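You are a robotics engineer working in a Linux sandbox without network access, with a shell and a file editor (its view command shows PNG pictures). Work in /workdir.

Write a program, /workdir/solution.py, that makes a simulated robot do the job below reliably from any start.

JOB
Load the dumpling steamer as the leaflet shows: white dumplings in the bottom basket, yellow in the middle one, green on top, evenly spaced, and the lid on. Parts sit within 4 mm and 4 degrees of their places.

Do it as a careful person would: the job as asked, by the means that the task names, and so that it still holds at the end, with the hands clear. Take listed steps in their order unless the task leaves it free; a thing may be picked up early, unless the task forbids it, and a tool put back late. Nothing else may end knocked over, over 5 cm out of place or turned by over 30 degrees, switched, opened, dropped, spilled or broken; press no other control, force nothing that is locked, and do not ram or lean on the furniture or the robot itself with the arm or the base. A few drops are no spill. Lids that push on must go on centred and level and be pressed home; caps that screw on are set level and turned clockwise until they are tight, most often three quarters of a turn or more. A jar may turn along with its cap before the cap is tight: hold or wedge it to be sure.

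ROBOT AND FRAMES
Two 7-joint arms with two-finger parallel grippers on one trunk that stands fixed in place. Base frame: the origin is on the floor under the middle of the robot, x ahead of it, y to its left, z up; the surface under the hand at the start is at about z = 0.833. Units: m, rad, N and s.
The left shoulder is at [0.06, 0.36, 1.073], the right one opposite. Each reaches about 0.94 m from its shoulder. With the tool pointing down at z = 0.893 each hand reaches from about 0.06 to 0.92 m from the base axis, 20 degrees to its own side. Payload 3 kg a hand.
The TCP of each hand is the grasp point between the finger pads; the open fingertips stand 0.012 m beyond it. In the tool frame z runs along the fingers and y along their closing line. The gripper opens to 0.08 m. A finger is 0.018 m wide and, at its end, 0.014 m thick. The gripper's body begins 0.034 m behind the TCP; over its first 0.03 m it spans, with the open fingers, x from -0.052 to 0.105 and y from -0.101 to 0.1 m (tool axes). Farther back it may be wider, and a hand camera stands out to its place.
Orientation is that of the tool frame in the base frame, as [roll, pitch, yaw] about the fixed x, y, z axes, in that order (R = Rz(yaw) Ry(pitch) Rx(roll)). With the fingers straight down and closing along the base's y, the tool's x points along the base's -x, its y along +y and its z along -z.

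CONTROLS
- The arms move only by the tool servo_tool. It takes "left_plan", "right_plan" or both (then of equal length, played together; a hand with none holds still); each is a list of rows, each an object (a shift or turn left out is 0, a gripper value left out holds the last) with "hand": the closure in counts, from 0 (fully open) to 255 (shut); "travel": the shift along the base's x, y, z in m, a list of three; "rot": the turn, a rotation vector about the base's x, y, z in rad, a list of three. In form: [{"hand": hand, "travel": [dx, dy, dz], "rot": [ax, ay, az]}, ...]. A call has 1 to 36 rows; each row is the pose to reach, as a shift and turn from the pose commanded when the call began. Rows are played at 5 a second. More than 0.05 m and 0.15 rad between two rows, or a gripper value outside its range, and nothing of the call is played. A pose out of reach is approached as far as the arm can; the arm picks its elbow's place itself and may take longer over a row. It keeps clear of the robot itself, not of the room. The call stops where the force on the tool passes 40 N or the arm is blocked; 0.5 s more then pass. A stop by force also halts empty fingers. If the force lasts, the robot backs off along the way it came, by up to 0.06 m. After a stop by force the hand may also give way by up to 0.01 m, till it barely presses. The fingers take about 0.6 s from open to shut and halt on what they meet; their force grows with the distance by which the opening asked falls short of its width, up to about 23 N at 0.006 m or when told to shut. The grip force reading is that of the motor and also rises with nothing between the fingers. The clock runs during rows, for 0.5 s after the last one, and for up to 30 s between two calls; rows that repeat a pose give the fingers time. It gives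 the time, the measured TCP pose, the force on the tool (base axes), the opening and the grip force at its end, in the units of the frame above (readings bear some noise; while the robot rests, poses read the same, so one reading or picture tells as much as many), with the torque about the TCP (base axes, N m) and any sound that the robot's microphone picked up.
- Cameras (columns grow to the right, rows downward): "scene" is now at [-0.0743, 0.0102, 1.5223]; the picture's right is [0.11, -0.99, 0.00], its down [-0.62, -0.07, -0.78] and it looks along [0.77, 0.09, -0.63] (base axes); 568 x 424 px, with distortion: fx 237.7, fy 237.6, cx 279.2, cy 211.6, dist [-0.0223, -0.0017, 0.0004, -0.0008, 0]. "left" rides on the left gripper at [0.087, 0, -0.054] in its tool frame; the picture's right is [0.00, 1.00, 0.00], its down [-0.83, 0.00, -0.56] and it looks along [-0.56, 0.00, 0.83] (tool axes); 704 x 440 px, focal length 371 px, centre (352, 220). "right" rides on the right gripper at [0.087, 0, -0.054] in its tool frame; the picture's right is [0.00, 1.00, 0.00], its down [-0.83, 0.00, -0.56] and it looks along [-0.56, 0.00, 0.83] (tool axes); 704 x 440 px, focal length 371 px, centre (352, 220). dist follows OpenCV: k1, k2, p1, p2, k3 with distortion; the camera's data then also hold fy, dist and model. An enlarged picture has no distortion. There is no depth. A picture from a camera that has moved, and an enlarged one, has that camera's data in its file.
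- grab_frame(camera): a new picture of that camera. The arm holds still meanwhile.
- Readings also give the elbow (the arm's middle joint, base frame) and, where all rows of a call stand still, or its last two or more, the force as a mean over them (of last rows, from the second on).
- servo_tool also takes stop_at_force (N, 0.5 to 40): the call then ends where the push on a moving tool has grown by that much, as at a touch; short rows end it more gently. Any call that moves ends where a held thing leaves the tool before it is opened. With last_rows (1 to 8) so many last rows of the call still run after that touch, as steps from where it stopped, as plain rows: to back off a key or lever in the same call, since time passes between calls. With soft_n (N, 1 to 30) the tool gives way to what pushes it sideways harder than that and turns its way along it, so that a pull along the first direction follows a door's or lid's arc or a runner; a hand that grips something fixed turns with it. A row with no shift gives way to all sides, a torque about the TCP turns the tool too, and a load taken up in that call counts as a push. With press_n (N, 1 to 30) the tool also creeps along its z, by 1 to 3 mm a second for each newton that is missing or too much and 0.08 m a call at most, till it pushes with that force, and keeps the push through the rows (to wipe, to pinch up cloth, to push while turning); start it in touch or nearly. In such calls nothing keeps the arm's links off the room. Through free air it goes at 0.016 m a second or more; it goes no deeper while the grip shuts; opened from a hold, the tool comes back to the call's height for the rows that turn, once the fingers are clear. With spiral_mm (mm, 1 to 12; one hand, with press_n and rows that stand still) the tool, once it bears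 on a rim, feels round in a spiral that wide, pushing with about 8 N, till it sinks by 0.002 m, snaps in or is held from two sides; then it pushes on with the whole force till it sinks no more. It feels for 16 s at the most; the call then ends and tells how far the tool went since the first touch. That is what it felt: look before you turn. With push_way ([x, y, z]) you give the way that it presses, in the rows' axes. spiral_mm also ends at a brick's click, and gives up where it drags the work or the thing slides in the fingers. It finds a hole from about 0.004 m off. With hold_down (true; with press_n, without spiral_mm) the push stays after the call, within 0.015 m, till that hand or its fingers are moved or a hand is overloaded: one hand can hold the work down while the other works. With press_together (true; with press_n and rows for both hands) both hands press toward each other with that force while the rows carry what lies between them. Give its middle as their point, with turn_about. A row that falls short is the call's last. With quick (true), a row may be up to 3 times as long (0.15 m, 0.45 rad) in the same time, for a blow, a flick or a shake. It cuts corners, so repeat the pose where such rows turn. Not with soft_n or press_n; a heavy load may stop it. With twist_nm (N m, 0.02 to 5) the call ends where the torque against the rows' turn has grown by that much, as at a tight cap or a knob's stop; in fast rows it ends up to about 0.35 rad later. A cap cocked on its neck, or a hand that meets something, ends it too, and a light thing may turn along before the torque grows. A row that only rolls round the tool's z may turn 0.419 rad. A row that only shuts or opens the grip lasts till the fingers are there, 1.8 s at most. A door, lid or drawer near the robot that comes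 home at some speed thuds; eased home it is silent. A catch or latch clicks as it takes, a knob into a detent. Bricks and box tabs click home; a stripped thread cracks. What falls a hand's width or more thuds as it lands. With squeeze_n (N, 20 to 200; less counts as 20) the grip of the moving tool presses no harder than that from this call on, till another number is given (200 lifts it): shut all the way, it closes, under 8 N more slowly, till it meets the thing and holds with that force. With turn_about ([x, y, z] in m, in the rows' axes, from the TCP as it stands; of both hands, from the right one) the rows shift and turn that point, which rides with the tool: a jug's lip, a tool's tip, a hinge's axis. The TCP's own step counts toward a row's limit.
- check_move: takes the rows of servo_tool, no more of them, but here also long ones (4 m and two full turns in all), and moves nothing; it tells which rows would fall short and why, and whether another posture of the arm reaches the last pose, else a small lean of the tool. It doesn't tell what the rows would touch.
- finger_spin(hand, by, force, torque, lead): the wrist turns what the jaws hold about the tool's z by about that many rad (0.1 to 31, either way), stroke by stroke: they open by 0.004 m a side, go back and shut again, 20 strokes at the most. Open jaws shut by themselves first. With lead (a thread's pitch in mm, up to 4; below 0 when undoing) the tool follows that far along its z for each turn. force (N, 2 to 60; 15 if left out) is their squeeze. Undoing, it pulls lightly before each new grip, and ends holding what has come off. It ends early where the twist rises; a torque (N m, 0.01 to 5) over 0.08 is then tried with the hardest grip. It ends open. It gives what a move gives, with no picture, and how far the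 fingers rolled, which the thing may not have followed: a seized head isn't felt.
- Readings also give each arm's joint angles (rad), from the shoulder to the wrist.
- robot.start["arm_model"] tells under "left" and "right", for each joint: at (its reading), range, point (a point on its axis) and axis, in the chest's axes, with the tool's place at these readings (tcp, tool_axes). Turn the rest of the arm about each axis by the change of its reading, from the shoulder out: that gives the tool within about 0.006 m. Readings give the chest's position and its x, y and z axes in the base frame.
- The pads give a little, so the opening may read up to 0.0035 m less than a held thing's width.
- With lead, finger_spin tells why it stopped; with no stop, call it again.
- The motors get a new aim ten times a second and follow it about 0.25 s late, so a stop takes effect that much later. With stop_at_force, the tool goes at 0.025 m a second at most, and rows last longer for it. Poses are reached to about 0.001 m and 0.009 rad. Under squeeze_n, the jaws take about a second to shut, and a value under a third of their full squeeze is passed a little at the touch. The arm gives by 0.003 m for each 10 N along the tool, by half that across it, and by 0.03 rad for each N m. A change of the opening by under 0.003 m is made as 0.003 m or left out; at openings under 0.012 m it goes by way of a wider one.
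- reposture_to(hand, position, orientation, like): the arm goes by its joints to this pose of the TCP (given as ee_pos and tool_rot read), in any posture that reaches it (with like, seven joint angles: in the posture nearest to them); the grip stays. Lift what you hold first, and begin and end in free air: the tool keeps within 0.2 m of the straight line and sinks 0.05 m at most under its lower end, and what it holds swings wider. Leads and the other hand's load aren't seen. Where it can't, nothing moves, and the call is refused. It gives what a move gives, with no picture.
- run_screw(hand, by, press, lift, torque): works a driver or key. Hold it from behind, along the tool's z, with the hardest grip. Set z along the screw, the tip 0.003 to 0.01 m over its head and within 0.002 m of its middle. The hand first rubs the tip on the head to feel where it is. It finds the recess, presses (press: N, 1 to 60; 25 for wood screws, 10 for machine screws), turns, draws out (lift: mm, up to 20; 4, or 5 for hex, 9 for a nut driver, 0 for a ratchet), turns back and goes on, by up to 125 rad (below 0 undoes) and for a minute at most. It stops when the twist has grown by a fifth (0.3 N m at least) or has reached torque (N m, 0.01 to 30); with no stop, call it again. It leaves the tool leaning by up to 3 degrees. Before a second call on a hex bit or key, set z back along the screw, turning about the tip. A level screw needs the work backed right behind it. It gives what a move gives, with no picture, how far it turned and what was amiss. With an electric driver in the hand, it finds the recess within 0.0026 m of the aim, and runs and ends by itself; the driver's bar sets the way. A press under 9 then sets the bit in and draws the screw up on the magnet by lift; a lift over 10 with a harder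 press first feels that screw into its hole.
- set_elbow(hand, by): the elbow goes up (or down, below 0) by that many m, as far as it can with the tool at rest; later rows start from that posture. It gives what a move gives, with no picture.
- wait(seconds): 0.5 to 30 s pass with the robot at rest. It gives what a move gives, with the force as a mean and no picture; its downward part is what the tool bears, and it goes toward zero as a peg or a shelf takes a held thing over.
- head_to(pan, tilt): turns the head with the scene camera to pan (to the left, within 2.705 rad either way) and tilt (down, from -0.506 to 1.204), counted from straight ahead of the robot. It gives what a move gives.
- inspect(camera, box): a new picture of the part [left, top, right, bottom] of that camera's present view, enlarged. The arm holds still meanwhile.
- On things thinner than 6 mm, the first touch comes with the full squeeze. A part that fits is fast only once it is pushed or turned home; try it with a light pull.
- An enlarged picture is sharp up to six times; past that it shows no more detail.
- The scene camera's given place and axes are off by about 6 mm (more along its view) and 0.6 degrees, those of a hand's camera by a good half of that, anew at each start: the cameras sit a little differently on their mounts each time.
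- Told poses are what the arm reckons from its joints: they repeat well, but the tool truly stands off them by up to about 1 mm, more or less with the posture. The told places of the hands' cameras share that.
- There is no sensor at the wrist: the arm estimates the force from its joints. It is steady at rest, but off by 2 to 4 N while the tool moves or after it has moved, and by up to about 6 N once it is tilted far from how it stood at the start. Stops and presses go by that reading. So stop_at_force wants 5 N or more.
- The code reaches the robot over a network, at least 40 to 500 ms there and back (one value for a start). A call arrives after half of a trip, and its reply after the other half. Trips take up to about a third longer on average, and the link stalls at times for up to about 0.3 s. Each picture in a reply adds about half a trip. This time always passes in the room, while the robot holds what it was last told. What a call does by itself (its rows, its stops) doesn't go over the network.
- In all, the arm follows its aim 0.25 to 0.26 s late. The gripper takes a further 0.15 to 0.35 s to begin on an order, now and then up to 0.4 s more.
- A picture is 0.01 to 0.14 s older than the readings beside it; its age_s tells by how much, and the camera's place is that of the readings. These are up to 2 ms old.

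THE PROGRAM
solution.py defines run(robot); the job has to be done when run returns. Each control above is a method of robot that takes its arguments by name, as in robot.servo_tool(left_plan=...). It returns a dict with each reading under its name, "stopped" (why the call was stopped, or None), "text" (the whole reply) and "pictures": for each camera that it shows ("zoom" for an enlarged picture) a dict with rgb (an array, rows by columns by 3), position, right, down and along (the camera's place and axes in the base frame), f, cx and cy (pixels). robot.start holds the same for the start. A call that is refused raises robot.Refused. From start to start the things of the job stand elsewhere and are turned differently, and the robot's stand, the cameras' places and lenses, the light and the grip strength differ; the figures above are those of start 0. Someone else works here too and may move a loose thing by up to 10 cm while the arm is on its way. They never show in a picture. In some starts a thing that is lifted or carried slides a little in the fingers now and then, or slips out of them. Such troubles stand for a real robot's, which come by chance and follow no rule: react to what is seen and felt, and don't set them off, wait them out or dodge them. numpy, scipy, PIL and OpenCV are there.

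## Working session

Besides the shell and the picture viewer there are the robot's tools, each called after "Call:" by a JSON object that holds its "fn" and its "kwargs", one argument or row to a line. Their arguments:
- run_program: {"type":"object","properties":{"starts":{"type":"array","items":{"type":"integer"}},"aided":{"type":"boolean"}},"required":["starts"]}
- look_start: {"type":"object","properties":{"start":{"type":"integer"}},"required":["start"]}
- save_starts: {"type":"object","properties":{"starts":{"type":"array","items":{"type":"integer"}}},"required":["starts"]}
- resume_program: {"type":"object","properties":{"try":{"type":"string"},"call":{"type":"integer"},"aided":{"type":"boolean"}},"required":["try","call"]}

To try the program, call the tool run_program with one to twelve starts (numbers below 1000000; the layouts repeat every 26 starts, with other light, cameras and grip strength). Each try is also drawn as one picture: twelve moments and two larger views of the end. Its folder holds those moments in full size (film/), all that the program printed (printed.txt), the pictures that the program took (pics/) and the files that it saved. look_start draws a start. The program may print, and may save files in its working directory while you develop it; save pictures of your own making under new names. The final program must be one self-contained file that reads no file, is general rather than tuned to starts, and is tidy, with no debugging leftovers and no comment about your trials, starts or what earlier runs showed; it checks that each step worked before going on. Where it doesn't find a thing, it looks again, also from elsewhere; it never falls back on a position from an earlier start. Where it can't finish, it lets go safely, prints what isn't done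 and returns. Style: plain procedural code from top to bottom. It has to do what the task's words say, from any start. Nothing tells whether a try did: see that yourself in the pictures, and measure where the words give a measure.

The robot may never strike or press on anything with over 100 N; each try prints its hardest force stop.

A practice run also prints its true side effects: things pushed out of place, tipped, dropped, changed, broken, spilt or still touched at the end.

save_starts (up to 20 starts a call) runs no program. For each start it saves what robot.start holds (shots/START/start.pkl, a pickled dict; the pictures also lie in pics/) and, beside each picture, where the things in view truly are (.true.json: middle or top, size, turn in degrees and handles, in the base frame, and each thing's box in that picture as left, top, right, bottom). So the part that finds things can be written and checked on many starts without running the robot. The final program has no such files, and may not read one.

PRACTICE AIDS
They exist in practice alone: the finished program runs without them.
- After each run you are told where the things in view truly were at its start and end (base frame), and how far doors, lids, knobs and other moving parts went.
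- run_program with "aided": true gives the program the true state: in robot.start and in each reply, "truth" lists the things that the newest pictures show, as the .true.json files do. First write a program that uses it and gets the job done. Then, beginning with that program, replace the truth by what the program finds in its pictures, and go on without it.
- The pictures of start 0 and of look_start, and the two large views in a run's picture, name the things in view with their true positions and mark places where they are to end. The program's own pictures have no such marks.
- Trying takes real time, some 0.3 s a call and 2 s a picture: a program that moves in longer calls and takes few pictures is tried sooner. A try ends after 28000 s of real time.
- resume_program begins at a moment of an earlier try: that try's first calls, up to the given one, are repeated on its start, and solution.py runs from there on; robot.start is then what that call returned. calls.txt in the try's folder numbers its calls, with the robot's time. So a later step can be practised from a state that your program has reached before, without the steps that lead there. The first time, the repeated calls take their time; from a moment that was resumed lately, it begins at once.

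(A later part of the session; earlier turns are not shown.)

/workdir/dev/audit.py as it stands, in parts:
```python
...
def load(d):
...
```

View /tmp/m.png

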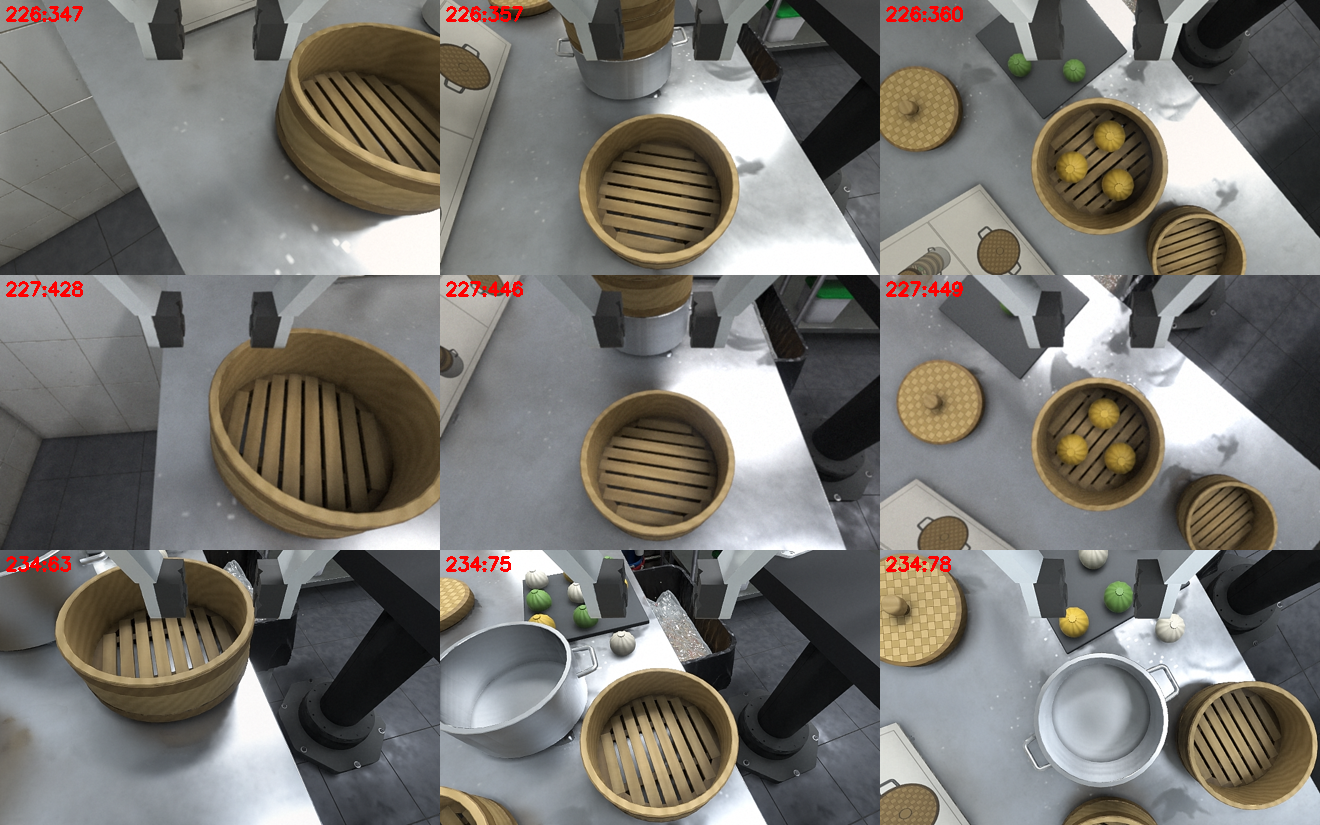

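Call:
{"fn": "run_program", "kwargs": {
  "starts": [236,237,238,239,240,241,242,243,244,245,246,247]
}}

```text
start 236: the program ran to its end; ended at 720 s after 401 calls; force stops 0; side effects: none; picture: runs/049_start236/film.png
truly, at the start (base frame, m): bamboo basket middle [0.665, 0.18, 0.861], turned -90.0 degrees; white dumpling middle [0.614, -0.12, 0.855], turned -91.0 degrees; white dumpling middle [0.679, -0.187, 0.855], turned -51.0 degrees; white dumpling middle [0.743, -0.255, 0.855], turned -11.0 degrees; bamboo basket middle [0.84, 0.18, 0.861], turned -55.0 degrees; yellow dumpling middle [0.613, -0.186, 0.855], turned -91.0 degrees; yellow dumpling middle [0.677, -0.253, 0.855], turned -51.0 degrees; yellow dumpling middle [0.746, -0.123, 0.855], turned -11.0 degrees; bamboo basket middle [0.752, 0.333, 0.861], turned -20.0 degrees; green dumpling middle [0.611, -0.252, 0.855], turned -91.0 degrees; green dumpling middle [0.68, -0.121, 0.855], turned -51.0 degrees; green dumpling middle [0.745, -0.189, 0.855], turned -11.0 degrees; bamboo lid middle [0.937, -0.3, 0.854], turned 52.0 degrees; steamer pot middle [0.76, 0.015, 0.868], turned 0.0 degrees; dumpling board middle [0.679, -0.187, 0.837], turned -91.0 degrees
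truly, at the end (base frame, m): bamboo basket middle [0.759, 0.015, 0.924], turned 0.0 degrees; white dumpling middle [0.789, -0.002, 0.921], turned -42.0 degrees; bamboo basket middle [0.76, 0.014, 0.973], turned -1.0 degrees; yellow dumpling middle [0.76, 0.047, 0.97], turned 149.0 degrees; yellow dumpling middle [0.79, -0.003, 0.97], turned -81.0 degrees; bamboo basket middle [0.761, 0.015, 1.022], turned -1.0 degrees; green dumpling middle [0.789, -0.003, 1.019], turned -72.0 degrees; green dumpling middle [0.761, 0.048, 1.019], turned 13.0 degrees; green dumpling middle [0.731, -0.003, 1.019], turned 3.0 degrees; bamboo lid middle [0.76, 0.014, 1.064], turned 90.0 degrees
The steamer is loaded.

start 237: the program ran to its end; ended at 823 s after 428 calls; force stops 0; side effects: none; picture: runs/049_start237/film.png
truly, at the start (base frame, m): bamboo basket middle [0.665, 0.33, 0.861], turned -90.0 degrees; white dumpling middle [0.628, 0.012, 0.855], turned -96.0 degrees; white dumpling middle [0.686, -0.061, 0.855], turned -56.0 degrees; white dumpling middle [0.78, -0.191, 0.847], turned 165.0 degrees; bamboo basket middle [0.84, 0.33, 0.861], turned -55.0 degrees; yellow dumpling middle [0.621, -0.054, 0.855], turned -96.0 degrees; yellow dumpling middle [0.679, -0.127, 0.855], turned -56.0 degrees; yellow dumpling middle [0.759, -0.003, 0.855], turned -16.0 degrees; bamboo basket middle [0.758, 0.484, 0.861], turned -21.0 degrees; green dumpling middle [0.613, -0.119, 0.855], turned -96.0 degrees; green dumpling middle [0.694, 0.005, 0.855], turned -56.0 degrees; green dumpling middle [0.752, -0.068, 0.855], turned -16.0 degrees; bamboo lid middle [0.949, -0.156, 0.854], turned -62.0 degrees; steamer pot middle [0.76, 0.165, 0.868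], turned 0.0 degrees; dumpling board middle [0.686, -0.061, 0.837], turned -96.0 degrees
truly, at the end (base frame, m): bamboo basket middle [0.759, 0.164, 0.924], turned 0.0 degrees; bamboo basket middle [0.76, 0.163, 0.973], turned 0.0 degrees; yellow dumpling middle [0.73, 0.147, 0.97], turned -32.0 degrees; yellow dumpling middle [0.789, 0.147, 0.97], turned -45.0 degrees; bamboo basket middle [0.759, 0.165, 1.022], turned -1.0 degrees; green dumpling middle [0.73, 0.148, 1.019], turned -26.0 degrees; green dumpling middle [0.758, 0.199, 1.019], turned -92.0 degrees; green dumpling middle [0.789, 0.147, 1.019], turned -17.0 degrees; bamboo lid middle [0.758, 0.165, 1.064], turned 0.0 degrees
truly, parts that move: middle fridge door turns from 0 (shut) to 105 (open) degrees: 0 at the start, 0 to 0 on the way, 0 at the end
The steamer is loaded.

start 238: the program ran to its end; ended at 792 s after 432 calls; force stops 0; side effects: none; picture: runs/049_start238/film.png
truly, at the start (base frame, m): bamboo basket middle [0.665, 0.33, 0.861], turned -90.0 degrees; white dumpling middle [0.596, 0.034, 0.852], turned 170.0 degrees; white dumpling middle [0.701, -0.048, 0.855], turned -50.0 degrees; white dumpling middle [0.767, -0.114, 0.855], turned -10.0 degrees; bamboo basket middle [0.862, 0.335, 0.861], turned -69.0 degrees; yellow dumpling middle [0.624, -0.045, 0.855], turned 22.0 degrees; yellow dumpling middle [0.701, -0.114, 0.855], turned -50.0 degrees; yellow dumpling middle [0.766, 0.018, 0.855], turned -10.0 degrees; bamboo basket middle [0.781, 0.483, 0.861], turned -16.0 degrees; green dumpling middle [0.635, -0.115, 0.855], turned -90.0 degrees; green dumpling middle [0.7, 0.018, 0.855], turned -50.0 degrees; green dumpling middle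 [0.767, -0.048, 0.855], turned -10.0 degrees; bamboo lid middle [0.884, -0.061, 0.854], turned -89.0 degrees; steamer pot middle [0.76, 0.165, 0.868], turned 0.0 degrees; dumpling board middle [0.701, -0.048, 0.837], turned -90.0 degrees
truly, at the end (base frame, m): bamboo basket middle [0.761, 0.165, 0.924], turned 1.0 degrees; bamboo basket middle [0.759, 0.164, 0.973], turned 0.0 degrees; yellow dumpling middle [0.73, 0.147, 0.97], turned 87.0 degrees; yellow dumpling middle [0.788, 0.148, 0.97], turned -44.0 degrees; bamboo basket middle [0.759, 0.164, 1.022], turned 0.0 degrees; green dumpling middle [0.73, 0.147, 1.019], turned -19.0 degrees; green dumpling middle [0.759, 0.199, 1.019], turned -75.0 degrees; green dumpling middle [0.789, 0.147, 1.019], turned -5.0 degrees; bamboo lid middle [0.759, 0.166, 1.064], turned -90.0 degrees
truly, parts that move: middle fridge door turns from 0 (shut) to 105 (open) degrees: 0 at the start, 0 to 0 on the way, 0 at the end
The steamer is loaded.

start 239: the program ran to its end; ended at 831 s after 443 calls; force stops 0; side effects: none; picture: runs/049_start239/film.png
truly, at the start (base frame, m): bamboo basket middle [0.665, 0.33, 0.861], turned -90.0 degrees; white dumpling middle [0.612, 0.01, 0.855], turned -83.0 degrees; white dumpling middle [0.686, -0.048, 0.855], turned -43.0 degrees; white dumpling middle [0.76, -0.105, 0.855], turned -3.0 degrees; bamboo basket middle [0.84, 0.33, 0.861], turned -55.0 degrees; yellow dumpling middle [0.62, -0.056, 0.855], turned -83.0 degrees; yellow dumpling middle [0.694, -0.113, 0.855], turned -43.0 degrees; yellow dumpling middle [0.744, 0.026, 0.855], turned -3.0 degrees; bamboo basket middle [0.801, 0.49, 0.861], turned -20.0 degrees; green dumpling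 middle [0.629, -0.121, 0.855], turned -83.0 degrees; green dumpling middle [0.678, 0.018, 0.855], turned -43.0 degrees; green dumpling middle [0.752, -0.04, 0.855], turned -3.0 degrees; bamboo lid middle [0.905, -0.101, 0.854], turned -69.0 degrees; steamer pot middle [0.76, 0.165, 0.868], turned 0.0 degrees; dumpling board middle [0.686, -0.048, 0.837], turned -83.0 degrees
truly, at the end (base frame, m): bamboo basket middle [0.759, 0.165, 0.924], turned -1.0 degrees; bamboo basket middle [0.76, 0.164, 0.973], turned 0.0 degrees; yellow dumpling middle [0.79, 0.147, 0.97], turned -38.0 degrees; yellow dumpling middle [0.732, 0.147, 0.97], turned 167.0 degrees; bamboo basket middle [0.761, 0.163, 1.022], turned 0.0 degrees; green dumpling middle [0.79, 0.147, 1.019], turned -74.0 degrees; green dumpling middle [0.76, 0.199, 1.019], turned -68.0 degrees; green dumpling middle [0.731, 0.148, 1.019], turned -123.0 degrees; bamboo lid middle [0.76, 0.164, 1.064], turned -90.0 degrees
truly, parts that move: middle fridge door turns from 0 (shut) to 105 (open) degrees: 0 at the start, 0 to 0 on the way, 0 at the end
The steamer is loaded.

start 240: the program ran to its end; ended at 748 s after 397 calls; force stops 0; side effects: none; picture: runs/049_start240/film.png
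truly, at the start (base frame, m): bamboo basket middle [0.665, 0.13, 0.861], turned -90.0 degrees; white dumpling middle [0.676, -0.175, 0.855], turned -93.0 degrees; white dumpling middle [0.738, -0.244, 0.855], turned -53.0 degrees; white dumpling middle [0.816, -0.33, 0.855], turned 49.0 degrees; bamboo basket middle [0.867, 0.129, 0.861], turned -59.0 degrees; yellow dumpling middle [0.672, -0.241, 0.855], turned -93.0 degrees; yellow dumpling middle [0.735, -0.31, 0.855], turned -53.0 degrees; yellow dumpling middle [0.808, -0.181, 0.855], turned -13.0 degrees; bamboo basket middle [0.759, 0.282, 0.861], turned -18.0 degrees; green dumpling middle [0.669, -0.306, 0.855], turned -93.0 degrees; green dumpling middle [0.742, -0.178, 0.855], turned -53.0 degrees; green dumpling middle [0.804, -0.247, 0.855], turned -13.0 degrees; bamboo lid middle [0.977, -0.294, 0.854], turned -89.0 degrees; steamer pot middle [0.76, -0.035, 0.868], turned 0.0 degrees
truly, at the end (base frame, m): bamboo basket middle [0.761, -0.035, 0.924], turned 1.0 degrees; white dumpling middle [0.79, -0.052, 0.921], turned 19.0 degrees; bamboo basket middle [0.76, -0.036, 0.973], turned 0.0 degrees; yellow dumpling middle [0.731, -0.052, 0.97], turned -73.0 degrees; yellow dumpling middle [0.759, -0.002, 0.97], turned 32.0 degrees; yellow dumpling middle [0.79, -0.052, 0.97], turned -103.0 degrees; bamboo basket middle [0.76, -0.035, 1.022], turned 0.0 degrees; green dumpling middle [0.789, -0.052, 1.019], turned -123.0 degrees; green dumpling middle [0.759, -0.001, 1.019], turned -8.0 degrees; green dumpling middle [0.73, -0.052, 1.019], turned 7.0 degrees; bamboo lid middle [0.76, -0.035, 1.064], turned -90.0 degrees
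The steamer is loaded.

start 241: the program ran to its end; ended at 761 s after 430 calls; force stops 0; side effects: none; picture: runs/049_start241/film.png
truly, at the start (base frame, m): bamboo basket middle [0.665, 0.18, 0.861], turned -90.0 degrees; white dumpling middle [0.611, -0.135, 0.855], turned -90.0 degrees; white dumpling middle [0.677, -0.201, 0.855], turned -50.0 degrees; white dumpling middle [0.763, -0.291, 0.855], turned 50.0 degrees; bamboo basket middle [0.84, 0.18, 0.861], turned -55.0 degrees; yellow dumpling middle [0.611, -0.201, 0.855], turned -90.0 degrees; yellow dumpling middle [0.677, -0.267, 0.855], turned -50.0 degrees; yellow dumpling middle [0.743, -0.134, 0.855], turned -10.0 degrees; bamboo basket middle [0.752, 0.333, 0.861], turned -20.0 degrees; green dumpling middle [0.611, -0.267, 0.855], turned -90.0 degrees; green dumpling middle [0.677, -0.135, 0.855], turned -50.0 degrees; green dumpling middle [0.743, -0.2, 0.855], turned -10.0 degrees; bamboo lid middle [0.907, -0.246, 0.854], turned -104.0 degrees; steamer pot middle [0.76, 0.015, 0.868], turned 0.0 degrees; dumpling board middle [0.677, -0.201, 0.837], turned -90.0 degrees
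truly, at the end (base frame, m): bamboo basket middle [0.759, 0.015, 0.924], turned 2.0 degrees; bamboo basket middle [0.76, 0.014, 0.973], turned 0.0 degrees; yellow dumpling middle [0.76, 0.049, 0.97], turned 26.0 degrees; yellow dumpling middle [0.79, -0.003, 0.97], turned -70.0 degrees; bamboo basket middle [0.759, 0.015, 1.022], turned 0.0 degrees; green dumpling middle [0.788, -0.002, 1.019], turned -70.0 degrees; green dumpling middle [0.759, 0.049, 1.019], turned 30.0 degrees; green dumpling middle [0.729, -0.002, 1.019], turned 5.0 degrees; bamboo lid middle [0.76, 0.015, 1.064], turned -90.0 degrees
truly, parts that move: middle fridge door turns from 0 (shut) to 105 (open) degrees: 0 at the start, 0 to 0 on the way, 0 at the end
The steamer is loaded.

start 242: the program ran to its end; ended at 831 s after 463 calls; force stops 0; side effects: none; picture: runs/049_start242/film.png
truly, at the start (base frame, m): bamboo basket middle [0.665, 0.18, 0.861], turned -90.0 degrees; white dumpling middle [0.632, -0.162, 0.855], turned -99.0 degrees; white dumpling middle [0.688, -0.237, 0.855], turned -59.0 degrees; white dumpling middle [0.743, -0.312, 0.855], turned -19.0 degrees; bamboo basket middle [0.84, 0.18, 0.861], turned -55.0 degrees; yellow dumpling middle [0.622, -0.227, 0.855], turned -99.0 degrees; yellow dumpling middle [0.678, -0.302, 0.855], turned -59.0 degrees; yellow dumpling middle [0.763, -0.182, 0.855], turned -19.0 degrees; bamboo basket middle [0.752, 0.333, 0.861], turned -20.0 degrees; green dumpling middle [0.613, -0.292, 0.855], turned -99.0 degrees; green dumpling middle [0.698, -0.172, 0.855], turned -59.0 degrees; green dumpling middle [0.753, -0.247, 0.855], turned -19.0 degrees; bamboo lid middle [0.903, -0.223, 0.854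], turned -78.0 degrees; steamer pot middle [0.76, 0.015, 0.868], turned 0.0 degrees; dumpling board middle [0.688, -0.237, 0.837], turned -99.0 degrees
truly, at the end (base frame, m): bamboo basket middle [0.76, 0.014, 0.924], turned 1.0 degrees; bamboo basket middle [0.76, 0.013, 0.973], turned -1.0 degrees; yellow dumpling middle [0.76, 0.049, 0.97], turned 22.0 degrees; bamboo basket middle [0.759, 0.014, 1.022], turned 0.0 degrees; green dumpling middle [0.729, -0.004, 1.019], turned -73.0 degrees; bamboo lid middle [0.759, 0.015, 1.064], turned -91.0 degrees
truly, parts that move: middle fridge door turns from 0 (shut) to 105 (open) degrees: 0 at the start, 0 to 0 on the way, 0 at the end
The steamer is loaded.

start 243: the program ran to its end; ended at 931 s after 519 calls; force stops 0; side effects: none; picture: runs/049_start243/film.png
truly, at the start (base frame, m): bamboo basket middle [0.651, 0.253, 0.861], turned -94.0 degrees; white dumpling middle [0.631, -0.068, 0.855], turned -101.0 degrees; white dumpling middle [0.683, -0.145, 0.855], turned -61.0 degrees; white dumpling middle [0.735, -0.223, 0.855], turned -21.0 degrees; bamboo basket middle [0.871, 0.236, 0.861], turned -9.0 degrees; yellow dumpling middle [0.618, -0.133, 0.855], turned -101.0 degrees; yellow dumpling middle [0.671, -0.21, 0.855], turned -61.0 degrees; yellow dumpling middle [0.761, -0.093, 0.855], turned -21.0 degrees; bamboo basket middle [0.742, 0.423, 0.861], turned -2.0 degrees; green dumpling middle [0.606, -0.197, 0.855], turned -101.0 degrees; green dumpling middle [0.696, -0.08, 0.855], turned -61.0 degrees; green dumpling middle [0.748, -0.158, 0.855], turned -21.0 degrees; bamboo lid middle [0.898, -0.256, 0.854], turned 13.0 degrees; dumpling board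 middle [0.683, -0.145, 0.837], turned -101.0 degrees; steamer pot middle [0.76, 0.065, 0.868], turned 0.0 degrees
truly, at the end (base frame, m): bamboo basket middle [0.76, 0.064, 0.924], turned 0.0 degrees; bamboo basket middle [0.76, 0.063, 0.973], turned 0.0 degrees; yellow dumpling middle [0.76, 0.098, 0.97], turned -146.0 degrees; yellow dumpling middle [0.79, 0.046, 0.97], turned -41.0 degrees; bamboo basket middle [0.761, 0.065, 1.022], turned 1.0 degrees; green dumpling middle [0.79, 0.048, 1.019], turned -86.0 degrees; green dumpling middle [0.731, 0.047, 1.019], turned 114.0 degrees; green dumpling middle [0.76, 0.099, 1.019], turned -31.0 degrees; bamboo lid middle [0.761, 0.065, 1.064], turned 1.0 degrees
truly, parts that move: middle fridge door turns from 0 (shut) to 105 (open) degrees: 0 at the start, 0 to 0 on the way, 0 at the end
The steamer is loaded.

start 244: the program ran to its end; ended at 784 s after 404 calls; force stops 0; side effects: none; picture: runs/049_start244/film.png
truly, at the start (base frame, m): bamboo basket middle [0.665, 0.23, 0.861], turned -90.0 degrees; white dumpling middle [0.615, -0.062, 0.855], turned -95.0 degrees; white dumpling middle [0.675, -0.134, 0.855], turned -55.0 degrees; white dumpling middle [0.735, -0.205, 0.855], turned -15.0 degrees; bamboo basket middle [0.84, 0.23, 0.861], turned -55.0 degrees; yellow dumpling middle [0.609, -0.128, 0.855], turned -95.0 degrees; yellow dumpling middle [0.669, -0.199, 0.855], turned -55.0 degrees; yellow dumpling middle [0.747, -0.074, 0.855], turned -15.0 degrees; bamboo basket middle [0.754, 0.386, 0.861], turned -22.0 degrees; green dumpling middle [0.603, -0.193, 0.855], turned -95.0 degrees; green dumpling middle [0.681, -0.068, 0.855], turned -55.0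 degrees; green dumpling middle [0.741, -0.14, 0.855], turned -15.0 degrees; bamboo lid middle [0.889, -0.151, 0.854], turned -105.0 degrees; steamer pot middle [0.76, 0.065, 0.868], turned 0.0 degrees; dumpling board middle [0.675, -0.134, 0.837], turned -95.0 degrees
truly, at the end (base frame, m): bamboo basket middle [0.76, 0.065, 0.924], turned -1.0 degrees; bamboo basket middle [0.759, 0.065, 0.973], turned 1.0 degrees; yellow dumpling middle [0.759, 0.098, 0.97], turned -145.0 degrees; yellow dumpling middle [0.788, 0.047, 0.97], turned -35.0 degrees; bamboo basket middle [0.759, 0.066, 1.022], turned -1.0 degrees; green dumpling middle [0.788, 0.048, 1.019], turned -80.0 degrees; green dumpling middle [0.73, 0.048, 1.019], turned 50.0 degrees; green dumpling middle [0.759, 0.099, 1.019], turned 99.0 degrees; bamboo lid middle [0.76, 0.066, 1.064], turned -90.0 degrees
truly, parts that move: middle fridge door turns from 0 (shut) to 105 (open) degrees: 0 at the start, 0 to 0 on the way, 0 at the end
The steamer is loaded.

start 245: the program ran to its end; ended at 848 s after 424 calls; force stops 0; side effects: none; picture: runs/049_start245/film.png
truly, at the start (base frame, m): bamboo basket middle [0.665, 0.13, 0.861], turned -90.0 degrees; white dumpling middle [0.615, -0.193, 0.855], turned -94.0 degrees; white dumpling middle [0.676, -0.263, 0.855], turned -54.0 degrees; white dumpling middle [0.759, -0.377, 0.851], turned 70.0 degrees; bamboo basket middle [0.84, 0.13, 0.861], turned -55.0 degrees; yellow dumpling middle [0.61, -0.258, 0.855], turned -94.0 degrees; yellow dumpling middle [0.671, -0.329, 0.855], turned -54.0 degrees; yellow dumpling middle [0.746, -0.202, 0.855], turned -14.0 degrees; bamboo basket middle [0.789, 0.282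, 0.861], turned -15.0 degrees; green dumpling middle [0.605, -0.324, 0.855], turned -94.0 degrees; green dumpling middle [0.681, -0.197, 0.855], turned -54.0 degrees; green dumpling middle [0.742, -0.268, 0.855], turned -14.0 degrees; bamboo lid middle [0.899, -0.266, 0.854], turned 123.0 degrees; steamer pot middle [0.76, -0.035, 0.868], turned 0.0 degrees; dumpling board middle [0.676, -0.263, 0.837], turned -94.0 degrees
truly, at the end (base frame, m): bamboo basket middle [0.759, -0.035, 0.924], turned 0.0 degrees; white dumpling middle [0.789, -0.052, 0.921], turned -93.0 degrees; bamboo basket middle [0.759, -0.033, 0.973], turned 0.0 degrees; yellow dumpling middle [0.788, -0.05, 0.97], turned -134.0 degrees; yellow dumpling middle [0.73, -0.05, 0.97], turned -30.0 degrees; yellow dumpling middle [0.76, 0.0, 0.97], turned 46.0 degrees; bamboo basket middle [0.759, -0.034, 1.022], turned 0.0 degrees; green dumpling middle [0.76, -0.001, 1.019], turned 16.0 degrees; green dumpling middle [0.731, -0.05, 1.019], turned 5.0 degrees; bamboo lid middle [0.761, -0.033, 1.064], turned -180.0 degrees
truly, parts that move: middle fridge door turns from 0 (shut) to 105 (open) degrees: 0 at the start, 0 to 0 on the way, 0 at the end
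The steamer is loaded.

start 246: the program ran to its end; ended at 793 s after 423 calls; force stops 0; side effects: none; picture: runs/049_start246/film.png
truly, at the start (base frame, m): bamboo basket middle [0.665, 0.23, 0.861], turned -90.0 degrees; white dumpling middle [0.591, -0.071, 0.855], turned 111.0 degrees; white dumpling middle [0.678, -0.147, 0.855], turned -47.0 degrees; white dumpling middle [0.747, -0.209, 0.855], turned -7.0 degrees; bamboo basket middle [0.84, 0.23, 0.861], turned -55.0 degrees; yellow dumpling middle [0.612, -0.15, 0.855], turned -87.0 degrees; yellow dumpling middle [0.681, -0.213, 0.855], turned -47.0 degrees; yellow dumpling middle [0.741, -0.078, 0.855], turned -7.0 degrees; bamboo basket middle [0.732, 0.388, 0.861], turned -21.0 degrees; green dumpling middle [0.615, -0.216, 0.855], turned -87.0 degrees; green dumpling middle [0.675, -0.081, 0.855], turned -47.0 degrees; green dumpling middle [0.744, -0.143, 0.855], turned -7.0 degrees; bamboo lid middle [0.897, -0.153, 0.854], turned -15.0 degrees; steamer pot middle [0.76, 0.065, 0.868], turned 0.0 degrees; dumpling board middle [0.678, -0.147, 0.837], turned -87.0 degrees
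truly, at the end (base frame, m): bamboo basket middle [0.759, 0.065, 0.924], turned -1.0 degrees; bamboo basket middle [0.758, 0.064, 0.973], turned 1.0 degrees; yellow dumpling middle [0.759, 0.099, 0.97], turned -153.0 degrees; yellow dumpling middle [0.788, 0.048, 0.97], turned -76.0 degrees; bamboo basket middle [0.759, 0.065, 1.022], turned 0.0 degrees; green dumpling middle [0.79, 0.047, 1.019], turned -73.0 degrees; green dumpling middle [0.759, 0.099, 1.019], turned -63.0 degrees; green dumpling middle [0.73, 0.047, 1.019], turned -118.0 degrees; bamboo lid middle [0.76, 0.065, 1.064], turned 0.0 degrees
truly, parts that move: middle fridge door turns from 0 (shut) to 105 (open) degrees: 0 at the start, 0 to 0 on the way, 0 at the end
The steamer is loaded.

start 247: the program ran to its end; ended at 820 s after 444 calls; force stops 0; side effects: none; picture: runs/049_start247/film.png
truly, at the start (base frame, m): bamboo basket middle [0.665, 0.18, 0.861], turned -90.0 degrees; white dumpling middle [0.693, -0.162, 0.855], turned -117.0 degrees; white dumpling middle [0.722, -0.25, 0.855], turned -77.0 degrees; white dumpling middle [0.751, -0.339, 0.855], turned -37.0 degrees; bamboo basket middle [0.84, 0.18, 0.861], turned -55.0 degrees; yellow dumpling middle [0.66, -0.209, 0.855], turned 37.0 degrees; yellow dumpling middle [0.692, -0.309, 0.855], turned -77.0 degrees; yellow dumpling middle [0.81, -0.211, 0.855], turned -31.0 degrees; bamboo basket middle [0.744, 0.337, 0.861], turned -21.0 degrees; green dumpling middle [0.633, -0.279, 0.855], turned -117.0 degrees; green dumpling middle [0.752, -0.192, 0.855], turned -77.0 degrees; green dumpling middle [0.781, -0.28, 0.855], turned -37.0 degrees; bamboo lid middle [0.946, -0.252, 0.854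], turned -176.0 degrees; steamer pot middle [0.76, 0.015, 0.868], turned 0.0 degrees; dumpling board middle [0.722, -0.25, 0.837], turned -117.0 degrees
truly, at the end (base frame, m): bamboo basket middle [0.761, 0.015, 0.924], turned 0.0 degrees; white dumpling middle [0.79, -0.001, 0.921], turned -76.0 degrees; bamboo basket middle [0.761, 0.014, 0.973], turned 0.0 degrees; yellow dumpling middle [0.791, -0.003, 0.97], turned 56.0 degrees; yellow dumpling middle [0.762, 0.048, 0.97], turned 44.0 degrees; bamboo basket middle [0.761, 0.014, 1.022], turned 0.0 degrees; green dumpling middle [0.762, 0.05, 1.019], turned 173.0 degrees; green dumpling middle [0.732, -0.002, 1.019], turned -63.0 degrees; green dumpling middle [0.79, -0.003, 1.019], turned -63.0 degrees; bamboo lid middle [0.76, 0.016, 1.064], turned 179.0 degrees
truly, parts that move: middle fridge door turns from 0 (shut) to 105 (open) degrees: 0 at the start, 0 to 0 on the way, 0 at the end
The steamer is loaded.
```

```bash
cd /workdir && cmp solution.py dev/src_v8.py && echo same && wc -l solution.py && ls runs | tail -14 && grep -n "open(\|pickle\|truth\|imwrite\|np.save" solution.py; export OMP_NUM_THREADS=1 OPENBLAS_NUM_THREADS=1; (for d in runs/049_start*; do timeout 120 python dev/audit.py $d; done > /tmp/audit049.txt 2>&1 &) ; sleep 450; cat /tmp/audit049.txt
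```

```text
same
1307 solution.py
048_start234
048_start235
049_start236
049_start237
049_start238
049_start239
049_start240
049_start241
049_start242
049_start243
049_start244
049_start245
049_start246
049_start247
049_start236 [0.76  0.015]  | w@183 www 2.3 0.5 1.0 | y@307 yyy 0.7 0.9 0.3 | g@425 ggg 1.3 1.3 1.2
     b^bH^b^ .wwwb .www .wwwb^b0^b^ .b .yyy .b^bH^b^ .gggb . .gggH^
049_start237 [0.76  0.165]  | w@217 www 0.5 0.9 1.0 | y@335 yyy 0.7 0.6 1.2 | g@455 ggg 0.1 0.8 1.6
     b^bH^b^b . .www .ww .b^bH^b^by .yyy .b^bH^b^b .ggg . .gggH^
049_start238 [0.76  0.165]  | w@218 www 1.5 0.3 1.1 | y@338 yyy 1.3 0.5 1.0 | g@458 ggg 0.2 0.8 1.3
     b^bH^b^b .www .?ww .ww .b^bH^b^b .yyy .yyyb^bH^b^b .ggg . .ggH^
049_start239 [0.76  0.165]  | w@204 www 2.0 1.7 1.6 | y@325 yyy 1.4 1.1 0.8 | g@470 ggg 1.0 0.9 0.5
     b^bH^b^b^H^b^b .www .bb^b^ .wwwb^bH^b^b . .yyy .yyyb^bH^b^b . .g .gggH^
049_start240 [ 0.76  -0.035]  | w@185 www 0.8 0.5 0.2 | y@304 yyy 0.8 1.5 1.4 | g@422 ggg 0.5 0.3 0.8
     b^bH^b^ .www . .wwwbbb^b^bH^b^ .yyy . .yybbb^b^bH^b^ .ggg . .H^
049_start241 [0.76  0.015]  | w@186 www 1.7 1.6 2.6 | y@335 yyy 1.4 0.9 1.4 | g@456 ggg 0.3 0.3 0.4
     b^bH^b^b . .www .b^bH^b^ .yyyb .yyy .yyyb^bH^b^b .g .ggg .gggH^
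049_start242 [0.76  0.015]  | w@208 www 1.6 1.1 1.9 | y@331 yyy 1.7 0.4 0.6 | g@468 ggg 2.5 1.6 1.5
     b^bH^b^b^H^b^ .wwwb .www .b^bH^b^ .yyyb .yyy .yyyb^bH^b^b^H^b^ .b .ggg .H^H^
049_start243 [0.76  0.065]  | w@230 www 0.7 1.4 1.7 | y@376 yyy 0.4 1.1 1.8 | g@524 ggg 1.5 1.1 1.4
     b^bH^b^b^H^b^b .www .b^ .wwwb^bH^b^b .yyy .yyy .b^bH^b^b .ggg .ggg .gg .H^H^H^
049_start244 [0.76  0.065]  | w@186 www 0.7 0.9 1.1 | y@310 yyy 1.0 1.0 0.4 | g@429 ggg 1.3 1.6 0.8
     b^bH^b^b .www .www .wwwb^bH^b^b . . .b^bH^b^b .ggg .ggg .H^
049_start245 [ 0.76  -0.035]  | w@184 www 0.8 0.7 1.1 | y@328 yyy 1.0 0.5 0.5 | g@450 ggg 1.9 1.0 1.2
     b^bH^b^ .www . .bbb^b^bH^b^b^0^b^bb .yyy .yy? .bbb^b^bH^b^ . .ggg .gggH^
049_start246 [0.76  0.065]  | w@182 www 1.4 1.9 1.4 | y@308 yyy 1.6 0.6 1.4 | g@428 ggg 0.6 0.7 1.5
     b^bH^b^b .www . .wwwb^bH^b^b . . .yyyb^bH^b^b .ggg .ggg .H^H^
049_start247 [0.76  0.015]  | w@207 www 2.1 1.6 0.7 | y@327 yyy 0.1 0.7 0.3 | g@471 ggg 1.6 0.3 0.4
     b^bH^b^b^H^b^ .wwwb .?ww .???b^bH^b^ .yyyb . .yyyb^bH^b^ .ggg .ggg .ggb .gggH^
```

```bash
cd /workdir && for d in runs/048_start* runs/049_start*; do echo "$d calls=$(wc -l < $d/calls.txt) :: $(tr '\n' '|' < $d/printed.txt | cut -c1-200)"; done; ls runs/049_start243; cat dev/audit.py | head -90
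```

```text
runs/048_start224 calls=543 :: The steamer is loaded.|
runs/048_start225 calls=453 :: The steamer is loaded.|
runs/048_start226 calls=480 :: The steamer is loaded.|
runs/048_start227 calls=567 :: The steamer is loaded.|
runs/048_start228 calls=428 :: The steamer is loaded.|
runs/048_start229 calls=423 :: The steamer is loaded.|
runs/048_start230 calls=432 :: The steamer is loaded.|
runs/048_start231 calls=431 :: The steamer is loaded.|
runs/048_start232 calls=405 :: The steamer is loaded.|
runs/048_start233 calls=448 :: The steamer is loaded.|
runs/048_start234 calls=439 :: The steamer is loaded.|
runs/048_start235 calls=423 :: The steamer is loaded.|
runs/049_start236 calls=401 :: The steamer is loaded.|
runs/049_start237 calls=428 :: The steamer is loaded.|
runs/049_start238 calls=432 :: The steamer is loaded.|
runs/049_start239 calls=443 :: The steamer is loaded.|
runs/049_start240 calls=397 :: The steamer is loaded.|
runs/049_start241 calls=430 :: The steamer is loaded.|
runs/049_start242 calls=463 :: The steamer is loaded.|
runs/049_start243 calls=519 :: The steamer is loaded.|
runs/049_start244 calls=404 :: The steamer is loaded.|
runs/049_start245 calls=424 :: The steamer is loaded.|
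runs/049_start246 calls=423 :: The steamer is loaded.|
runs/049_start247 calls=444 :: The steamer is loaded.|
calls.txt
film
film.png
pics
printed.txt
solution.py
"""Audit of plain (unlogged) runs from their pictures."""
import sys,json,glob,os
sys.path.insert(0,'/workdir/dev')
from rec import *
POT={}
def load(d):
    out=[]; mounts={}
    for f in sorted(glob.glob(d+'/pics/*.png')):
        n,h=os.path.basename(f)[:-4].split('_')
        if int(n)==0: continue
        j=json.load(open(f[:-4]+'.json')); p={k:np.array(v) if isinstance(v,list) else v for k,v in j.items()}
        p['rgb']=np.array(Image.open(f).convert('RGB'))
        A=np.column_stack([p['right'],p['down'],p['along']]); s,c=np.sin(CAMERA_TILT),np.cos(CAMERA_TILT)
        R=A@np.array([[0,1,0],[-c,0,-s],[-s,0,c]]); here=p['position']-R@CAMERA
        if h not in mounts: mounts[h]=find_mount(make_view(p,np.zeros(6)),here,R,0.08)
        v=make_view(p,mounts[h]); v.update(n=int(n),hand=h,here=here,R=R); v['open']=opening(v); out.append(v)
    return out
def opening(v):
    run=np.linspace(0.0015,0.013,14)[:,None]; grey=cv2.GaussianBlur(v['rgb'].mean(-1)/255,(0,0),1.2); best=[]
    W=np.arange(0,0.0815,0.0005)
    for w in W:
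        s=PAD_CORNER+[0,w/2,0]+np.array([run*[0,0,1],run*[-1,0,0]]); s=v['here']+np.concatenate([s,s*[1,-1,1]])@v['R'].T
        px=project(v,s); al=px[:,-1]-px[:,0]; o=al[:,::-1]*[1,-1]/length(al)[:,None]; o=(o*np.sign(o[:,:1])*np.array([1,1,-1,-1])[:,None])[:,None]
        best.append(np.sqrt((sample(grey,px+1.5*o)-sample(grey,px-1.5*o)).clip(0).mean(-1)).mean())
    return W[np.argmax(best)]
def audit(d):
    V=load(d); end=[v for v in V if v['here'][2]>1.1 and find_rings(v,'lid',np.r_[on_plane(v,project(v,v['eye']+v['R']@[-np.sin(.43),0,np.cos(.43)]),1.069*UP)],0.05)] if 0 else None
    v=V[-1]; aim=on_plane(v,project(v,v['eye']+v['R']@[-np.sin(.43),0,np.cos(.43)]),1.069*UP)
    pot=np.array([0.76 if aim[0]<0.785 else 0.81,round((aim[1]-0.015)/0.05)*0.05+0.015,0]); line=''; ims=[]
    for k,col in enumerate(COLOURS):
        top=pot+(0.952+0.049*k)*UP
        for v in V[::-1]:
            if not (0.17<length(v['eye']-top)<0.27 and length(project(v,top)-project(v,v['eye']+v['R']@[-np.sin(.43),0,np.cos(.43)]))<40): continue
            r=find_rings(v,'basket',top,0.02)[:1]
            if not r or r[0]['support']<0.7 or abs(r[0]['centre'][2]-top[2])>0.005: continue
            c=r[0]['centre']; waist=c+(WAIST-FLOOR)*UP
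            D=[x for x in find_dumplings(v,waist,0.055,0.001,0.35) if apart(x['centre'],waist)<0.055]
            if len(D)<3: continue
            P=waist+PLACE_RADIUS*spokes(PLACE_ANGLES)
            line+=' | %s@%d %s %s'%(col[0],v['n'],''.join(x['kind'][0] for x in D),' '.join('%.1f'%(1e3*min(apart(x['centre'],p) for x in D)) for p in P))
            g=level_grid(waist,0.06,0.0006); im=sample(v['rgb'],project(v,g))[::-1,::-1].astype(np.uint8).copy()
            for p in P:
                q=(100-(p-waist)[[1,0]]/0.0006).round().astype(int); cv2.circle(im,tuple(q.tolist()),33,(255,0,0),1)
            cv2.putText(im,d.split('start')[-1],(3,14),0,0.5,(255,255,255),1); ims.append(im); break
        else: line+=' | %s NONE'%col; ims.append(np.zeros((201,201,3),np.uint8))
    trace=[]
    for v in V:
        w=v['open']*1e3; onstack=apart(v['here'],pot)<0.085
        if 33<w<38.5:
            c=colour_of(v,v['here']+v['R']@(0.007*UP)+0.010*circle(24)@v['axes'].T); trace.append((v['n'],c[0] if c in COLOURS else '?',onstack))
        elif 27<w<33: trace.append((v['n'],'b',onstack))
        elif w<27: trace.append((v['n'],'H' if w>2.5 else '0',onstack))
        elif 44<w<48: trace.append((v['n'],'.',onstack))
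    print(d.split('/')[-1],pot[:2],line); print('    ',''.join((' ' if c in '.' else '')+c+('^' if o and c in 'bH0' else '') for n,c,o in trace),flush=True)
    pickle.dump((trace,ims),open('/tmp/audit_%s.pkl'%d.split('/')[-1],'wb'))
if __name__=='__main__':
    for d in sys.argv[1:]: audit(d)
```

View /workdir/runs/049_start243/film.png

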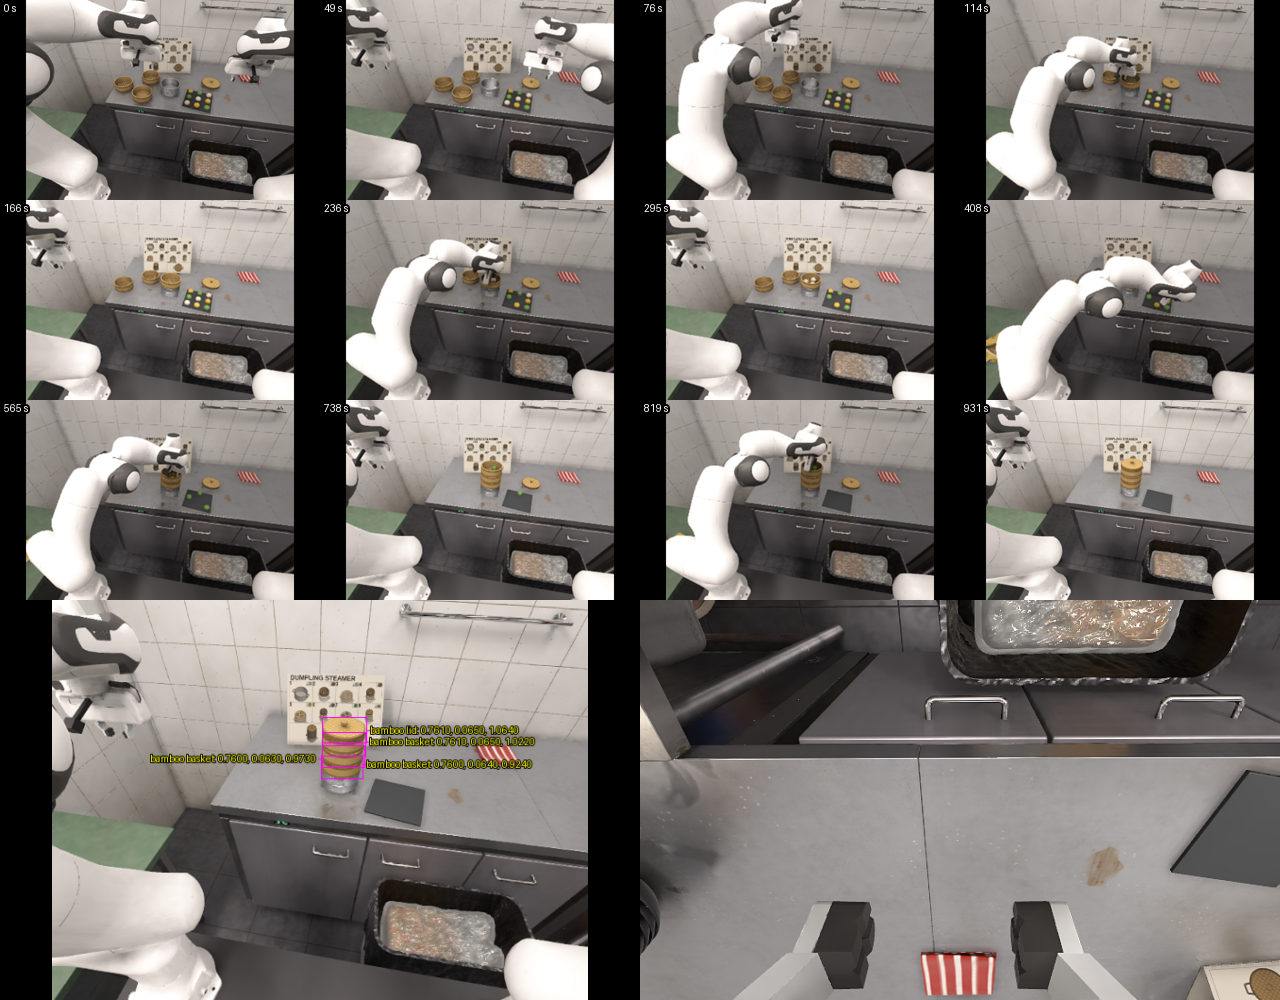

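```bash
cd /workdir && python - <<'E'
import pickle,glob
for f in sorted(glob.glob('/tmp/audit_049_start*.pkl')):
    t,_=pickle.load(open(f,'rb'))
    print(f[-7:-4],' '.join('%d%s%s'%(n,c,'^' if o else '') for n,c,o in t if c!='.'))
E
sed -n 1,5p runs/049_start243/calls.txt | cut -c1-220; grep -n "^def " solution.py | sed -n 1,200p | cut -c1-90 | tail -45
```

```text
236 57b^ 61b 71H^ 81b^ 101w 105w^ 106w^ 121b 132w 135w^ 136w^ 159w 162w^ 163w^ 187b^ 190b 1990^ 207b^ 243b 253y 257y^ 258y^ 312b^ 315b 323H^ 331b^ 349g 352g^ 353g^ 366b 403g 406g^ 407g^ 441H^
237 58b^ 62b 72H^ 80b^ 91b 131w 134w^ 135w^ 161w 165w 221b^ 224b 233H^ 241b^ 250b 260y 286y 289y^ 290y^ 340b^ 343b 351H^ 359b^ 367b 378g 381g^ 382g^ 432g 436g^ 437g^ 470H^
238 58b^ 62b 72H^ 80b^ 91b 103w 107w^ 108w^ 131? 134w^ 135w^ 161w 165w 222b^ 225b 234H^ 242b^ 251b 261y 264y^ 265y^ 316y 319y^ 320y^ 342b^ 346b 354H^ 361b^ 370b 381g 384g^ 385g^ 438g^ 439g^ 474H^
239 58b^ 61b 72H^ 80b^ 85b^ 95H^ 103b^ 113b 125w 128w^ 129w^ 152b 156b^ 157b^ 180w 183w^ 185w^ 208b^ 211b 220H^ 228b^ 237b 273y 276y^ 277y^ 302y 307y^ 308y^ 329b^ 332b 341H^ 348b^ 357b 395g 423g 426g^ 427g^ 485H^
240 59b^ 63b 73H^ 82b^ 102w 106w^ 107w^ 160w 163w^ 164w^ 178b 181b 185b^ 189b^ 192b 201H^ 209b^ 227y 231y^ 232y^ 285y^ 286y^ 297b 301b 304b^ 309b^ 312b 321H^ 330b^ 348g 351g^ 352g^ 438H^
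241 57b^ 61b 71H^ 80b^ 91b 132w 136w^ 137w^ 191b^ 194b 202H^ 210b^ 229y 232y^ 233y^ 247b 282y^ 285y^ 286y^ 312y 315y^ 316y^ 339b^ 343b 351H^ 358b^ 367b 379g 406g 409g^ 410g^ 434g 437g^ 438g^ 472H^
242 58b^ 62b 72H^ 81b^ 85b^ 95H^ 103b^ 123w 126w^ 127w^ 142b 153w 156w^ 157w^ 212b^ 215b 224H^ 232b^ 251y 254y^ 255y^ 270b 280y 284y^ 285y^ 308y 311y^ 312y^ 335b^ 338b 347H^ 354b^ 358b^ 366H^ 374b^ 409b 420g 423g^ 424g^ 484H^ 505H^
243 57b^ 61b 71H^ 80b^ 84b^ 94H^ 102b^ 112b 124w 127w^ 128w^ 155b^ 181w 184w^ 185w^ 234b^ 237b 246H^ 253b^ 263b 273y 276y^ 277y^ 328y^ 331y^ 332y^ 381b^ 384b 392H^ 400b^ 408b 419g 422g^ 423g^ 445g 449g^ 450g^ 473g 476g 540H^ 544H^ 564H^
244 58b^ 62b 72H^ 81b^ 91b 103w 107w^ 108w^ 132w 135w^ 136w^ 161w 165w^ 166w^ 191b^ 194b 203H^ 210b^ 220b 314b^ 317b 326H^ 333b^ 342b 353g 356g^ 357g^ 379g 382g^ 383g^ 444H^
245 60b^ 64b 74H^ 84b^ 104w 108w^ 109w^ 177b 181b 184b^ 188b^ 192b 200H^ 208b^ 215b^ 2230^ 233b^ 238b 241b 252y 255y^ 256y^ 278y 282y^ 283?^ 321b 324b 328b^ 333b^ 336b 345H^ 353b^ 397g 401g^ 402g^ 426g 429g^ 430g^ 466H^
246 55b^ 59b 69H^ 78b^ 89b 100w 104w^ 105w^ 157w 161w^ 162w^ 187b^ 190b 199H^ 206b^ 216b 286y 289y^ 290y^ 312b^ 316b 324H^ 332b^ 340b 351g 354g^ 355g^ 376g 379g^ 380g^ 443H^ 463H^
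247 57b^ 61b 71H^ 80b^ 85b^ 94H^ 102b^ 123w 126w^ 127w^ 142b 153? 156w^ 157w^ 182? 185?^ 186?^ 211b^ 214b 223H^ 231b^ 249y 253y^ 254y^ 267b 304y 308y^ 309y^ 331b^ 334b 343H^ 350b^ 368g 372g^ 373g^ 394g 397g^ 398g^ 420g 423g 438b 449g 452g^ 453g^ 487H^
1 0.1 s grab_frame
2 0.6 s grab_frame
3 1.9 s servo_tool
4 4.1 s servo_tool
5 4.9 s servo_tool
630:def route(job, hand, position, rotation):
642:def twisted(job, hand):
648:def park(job, hand):
664:def travel(job, hand, position, rotation):
674:def lower(job, hand, position, rotation):
686:def lift(job, hand, height):
691:def set_opening(job, hand, width):
696:def let_go(job, hand, width):
702:def put_back(job, hand, origin, width):
711:def look(job, hand):
719:def calibrate(job, hand):
731:def level_camera(job, hand):
750:def look_at(job, hand, centre, distance, slant=0.15, attempt=0):
766:def behind_stack(job, view, point):
774:def overlaps(thing, other):
779:def notice(job, view, kinds):
804:def loose(job, kind):
808:def nearest(things, point, within):
813:def survey(job, kind, wanted):
831:def measure_dumpling(job, hand, view, dumpling, floor, height_slack):
850:def look_closely(job, hand, thing, failures):
870:def find_top(view, top, kind):
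880:def look_at_stack(job, hand, kind=None, wanted=0):
911:def find_pot(job):
935:def part_grips(part):
950:def seat_of(job, kind):
956:def plan_part(job, parts):
979:def sight_ring(job, hand, ring, offset, rotation):
989:def held_part(job, hand, kind, grip):
1002:def carry_part(job, plan):
1042:def seated(job, corrections):
1053:def stack_part(job, kind):
1084:def dumpling_grips(job, hand, dumpling, opening):
1097:def best_carry(picks, puts):
1104:def places(job):
1111:def resting_spots(job, dumpling):
1129:def plan_righting(job, dumpling):
1153:def plan_dumpling(job, dumplings, targets, looked_with=None):
1179:def grip_gently(job, hand):
1192:def sight_basket(job, hand):
1199:def sight_dumpling(job, hand, dumpling):
1208:def carry_dumpling(job, plan):
1238:def fill_basket(job, colour):
1272:def get_ready(job):
1285:def run(robot):
```

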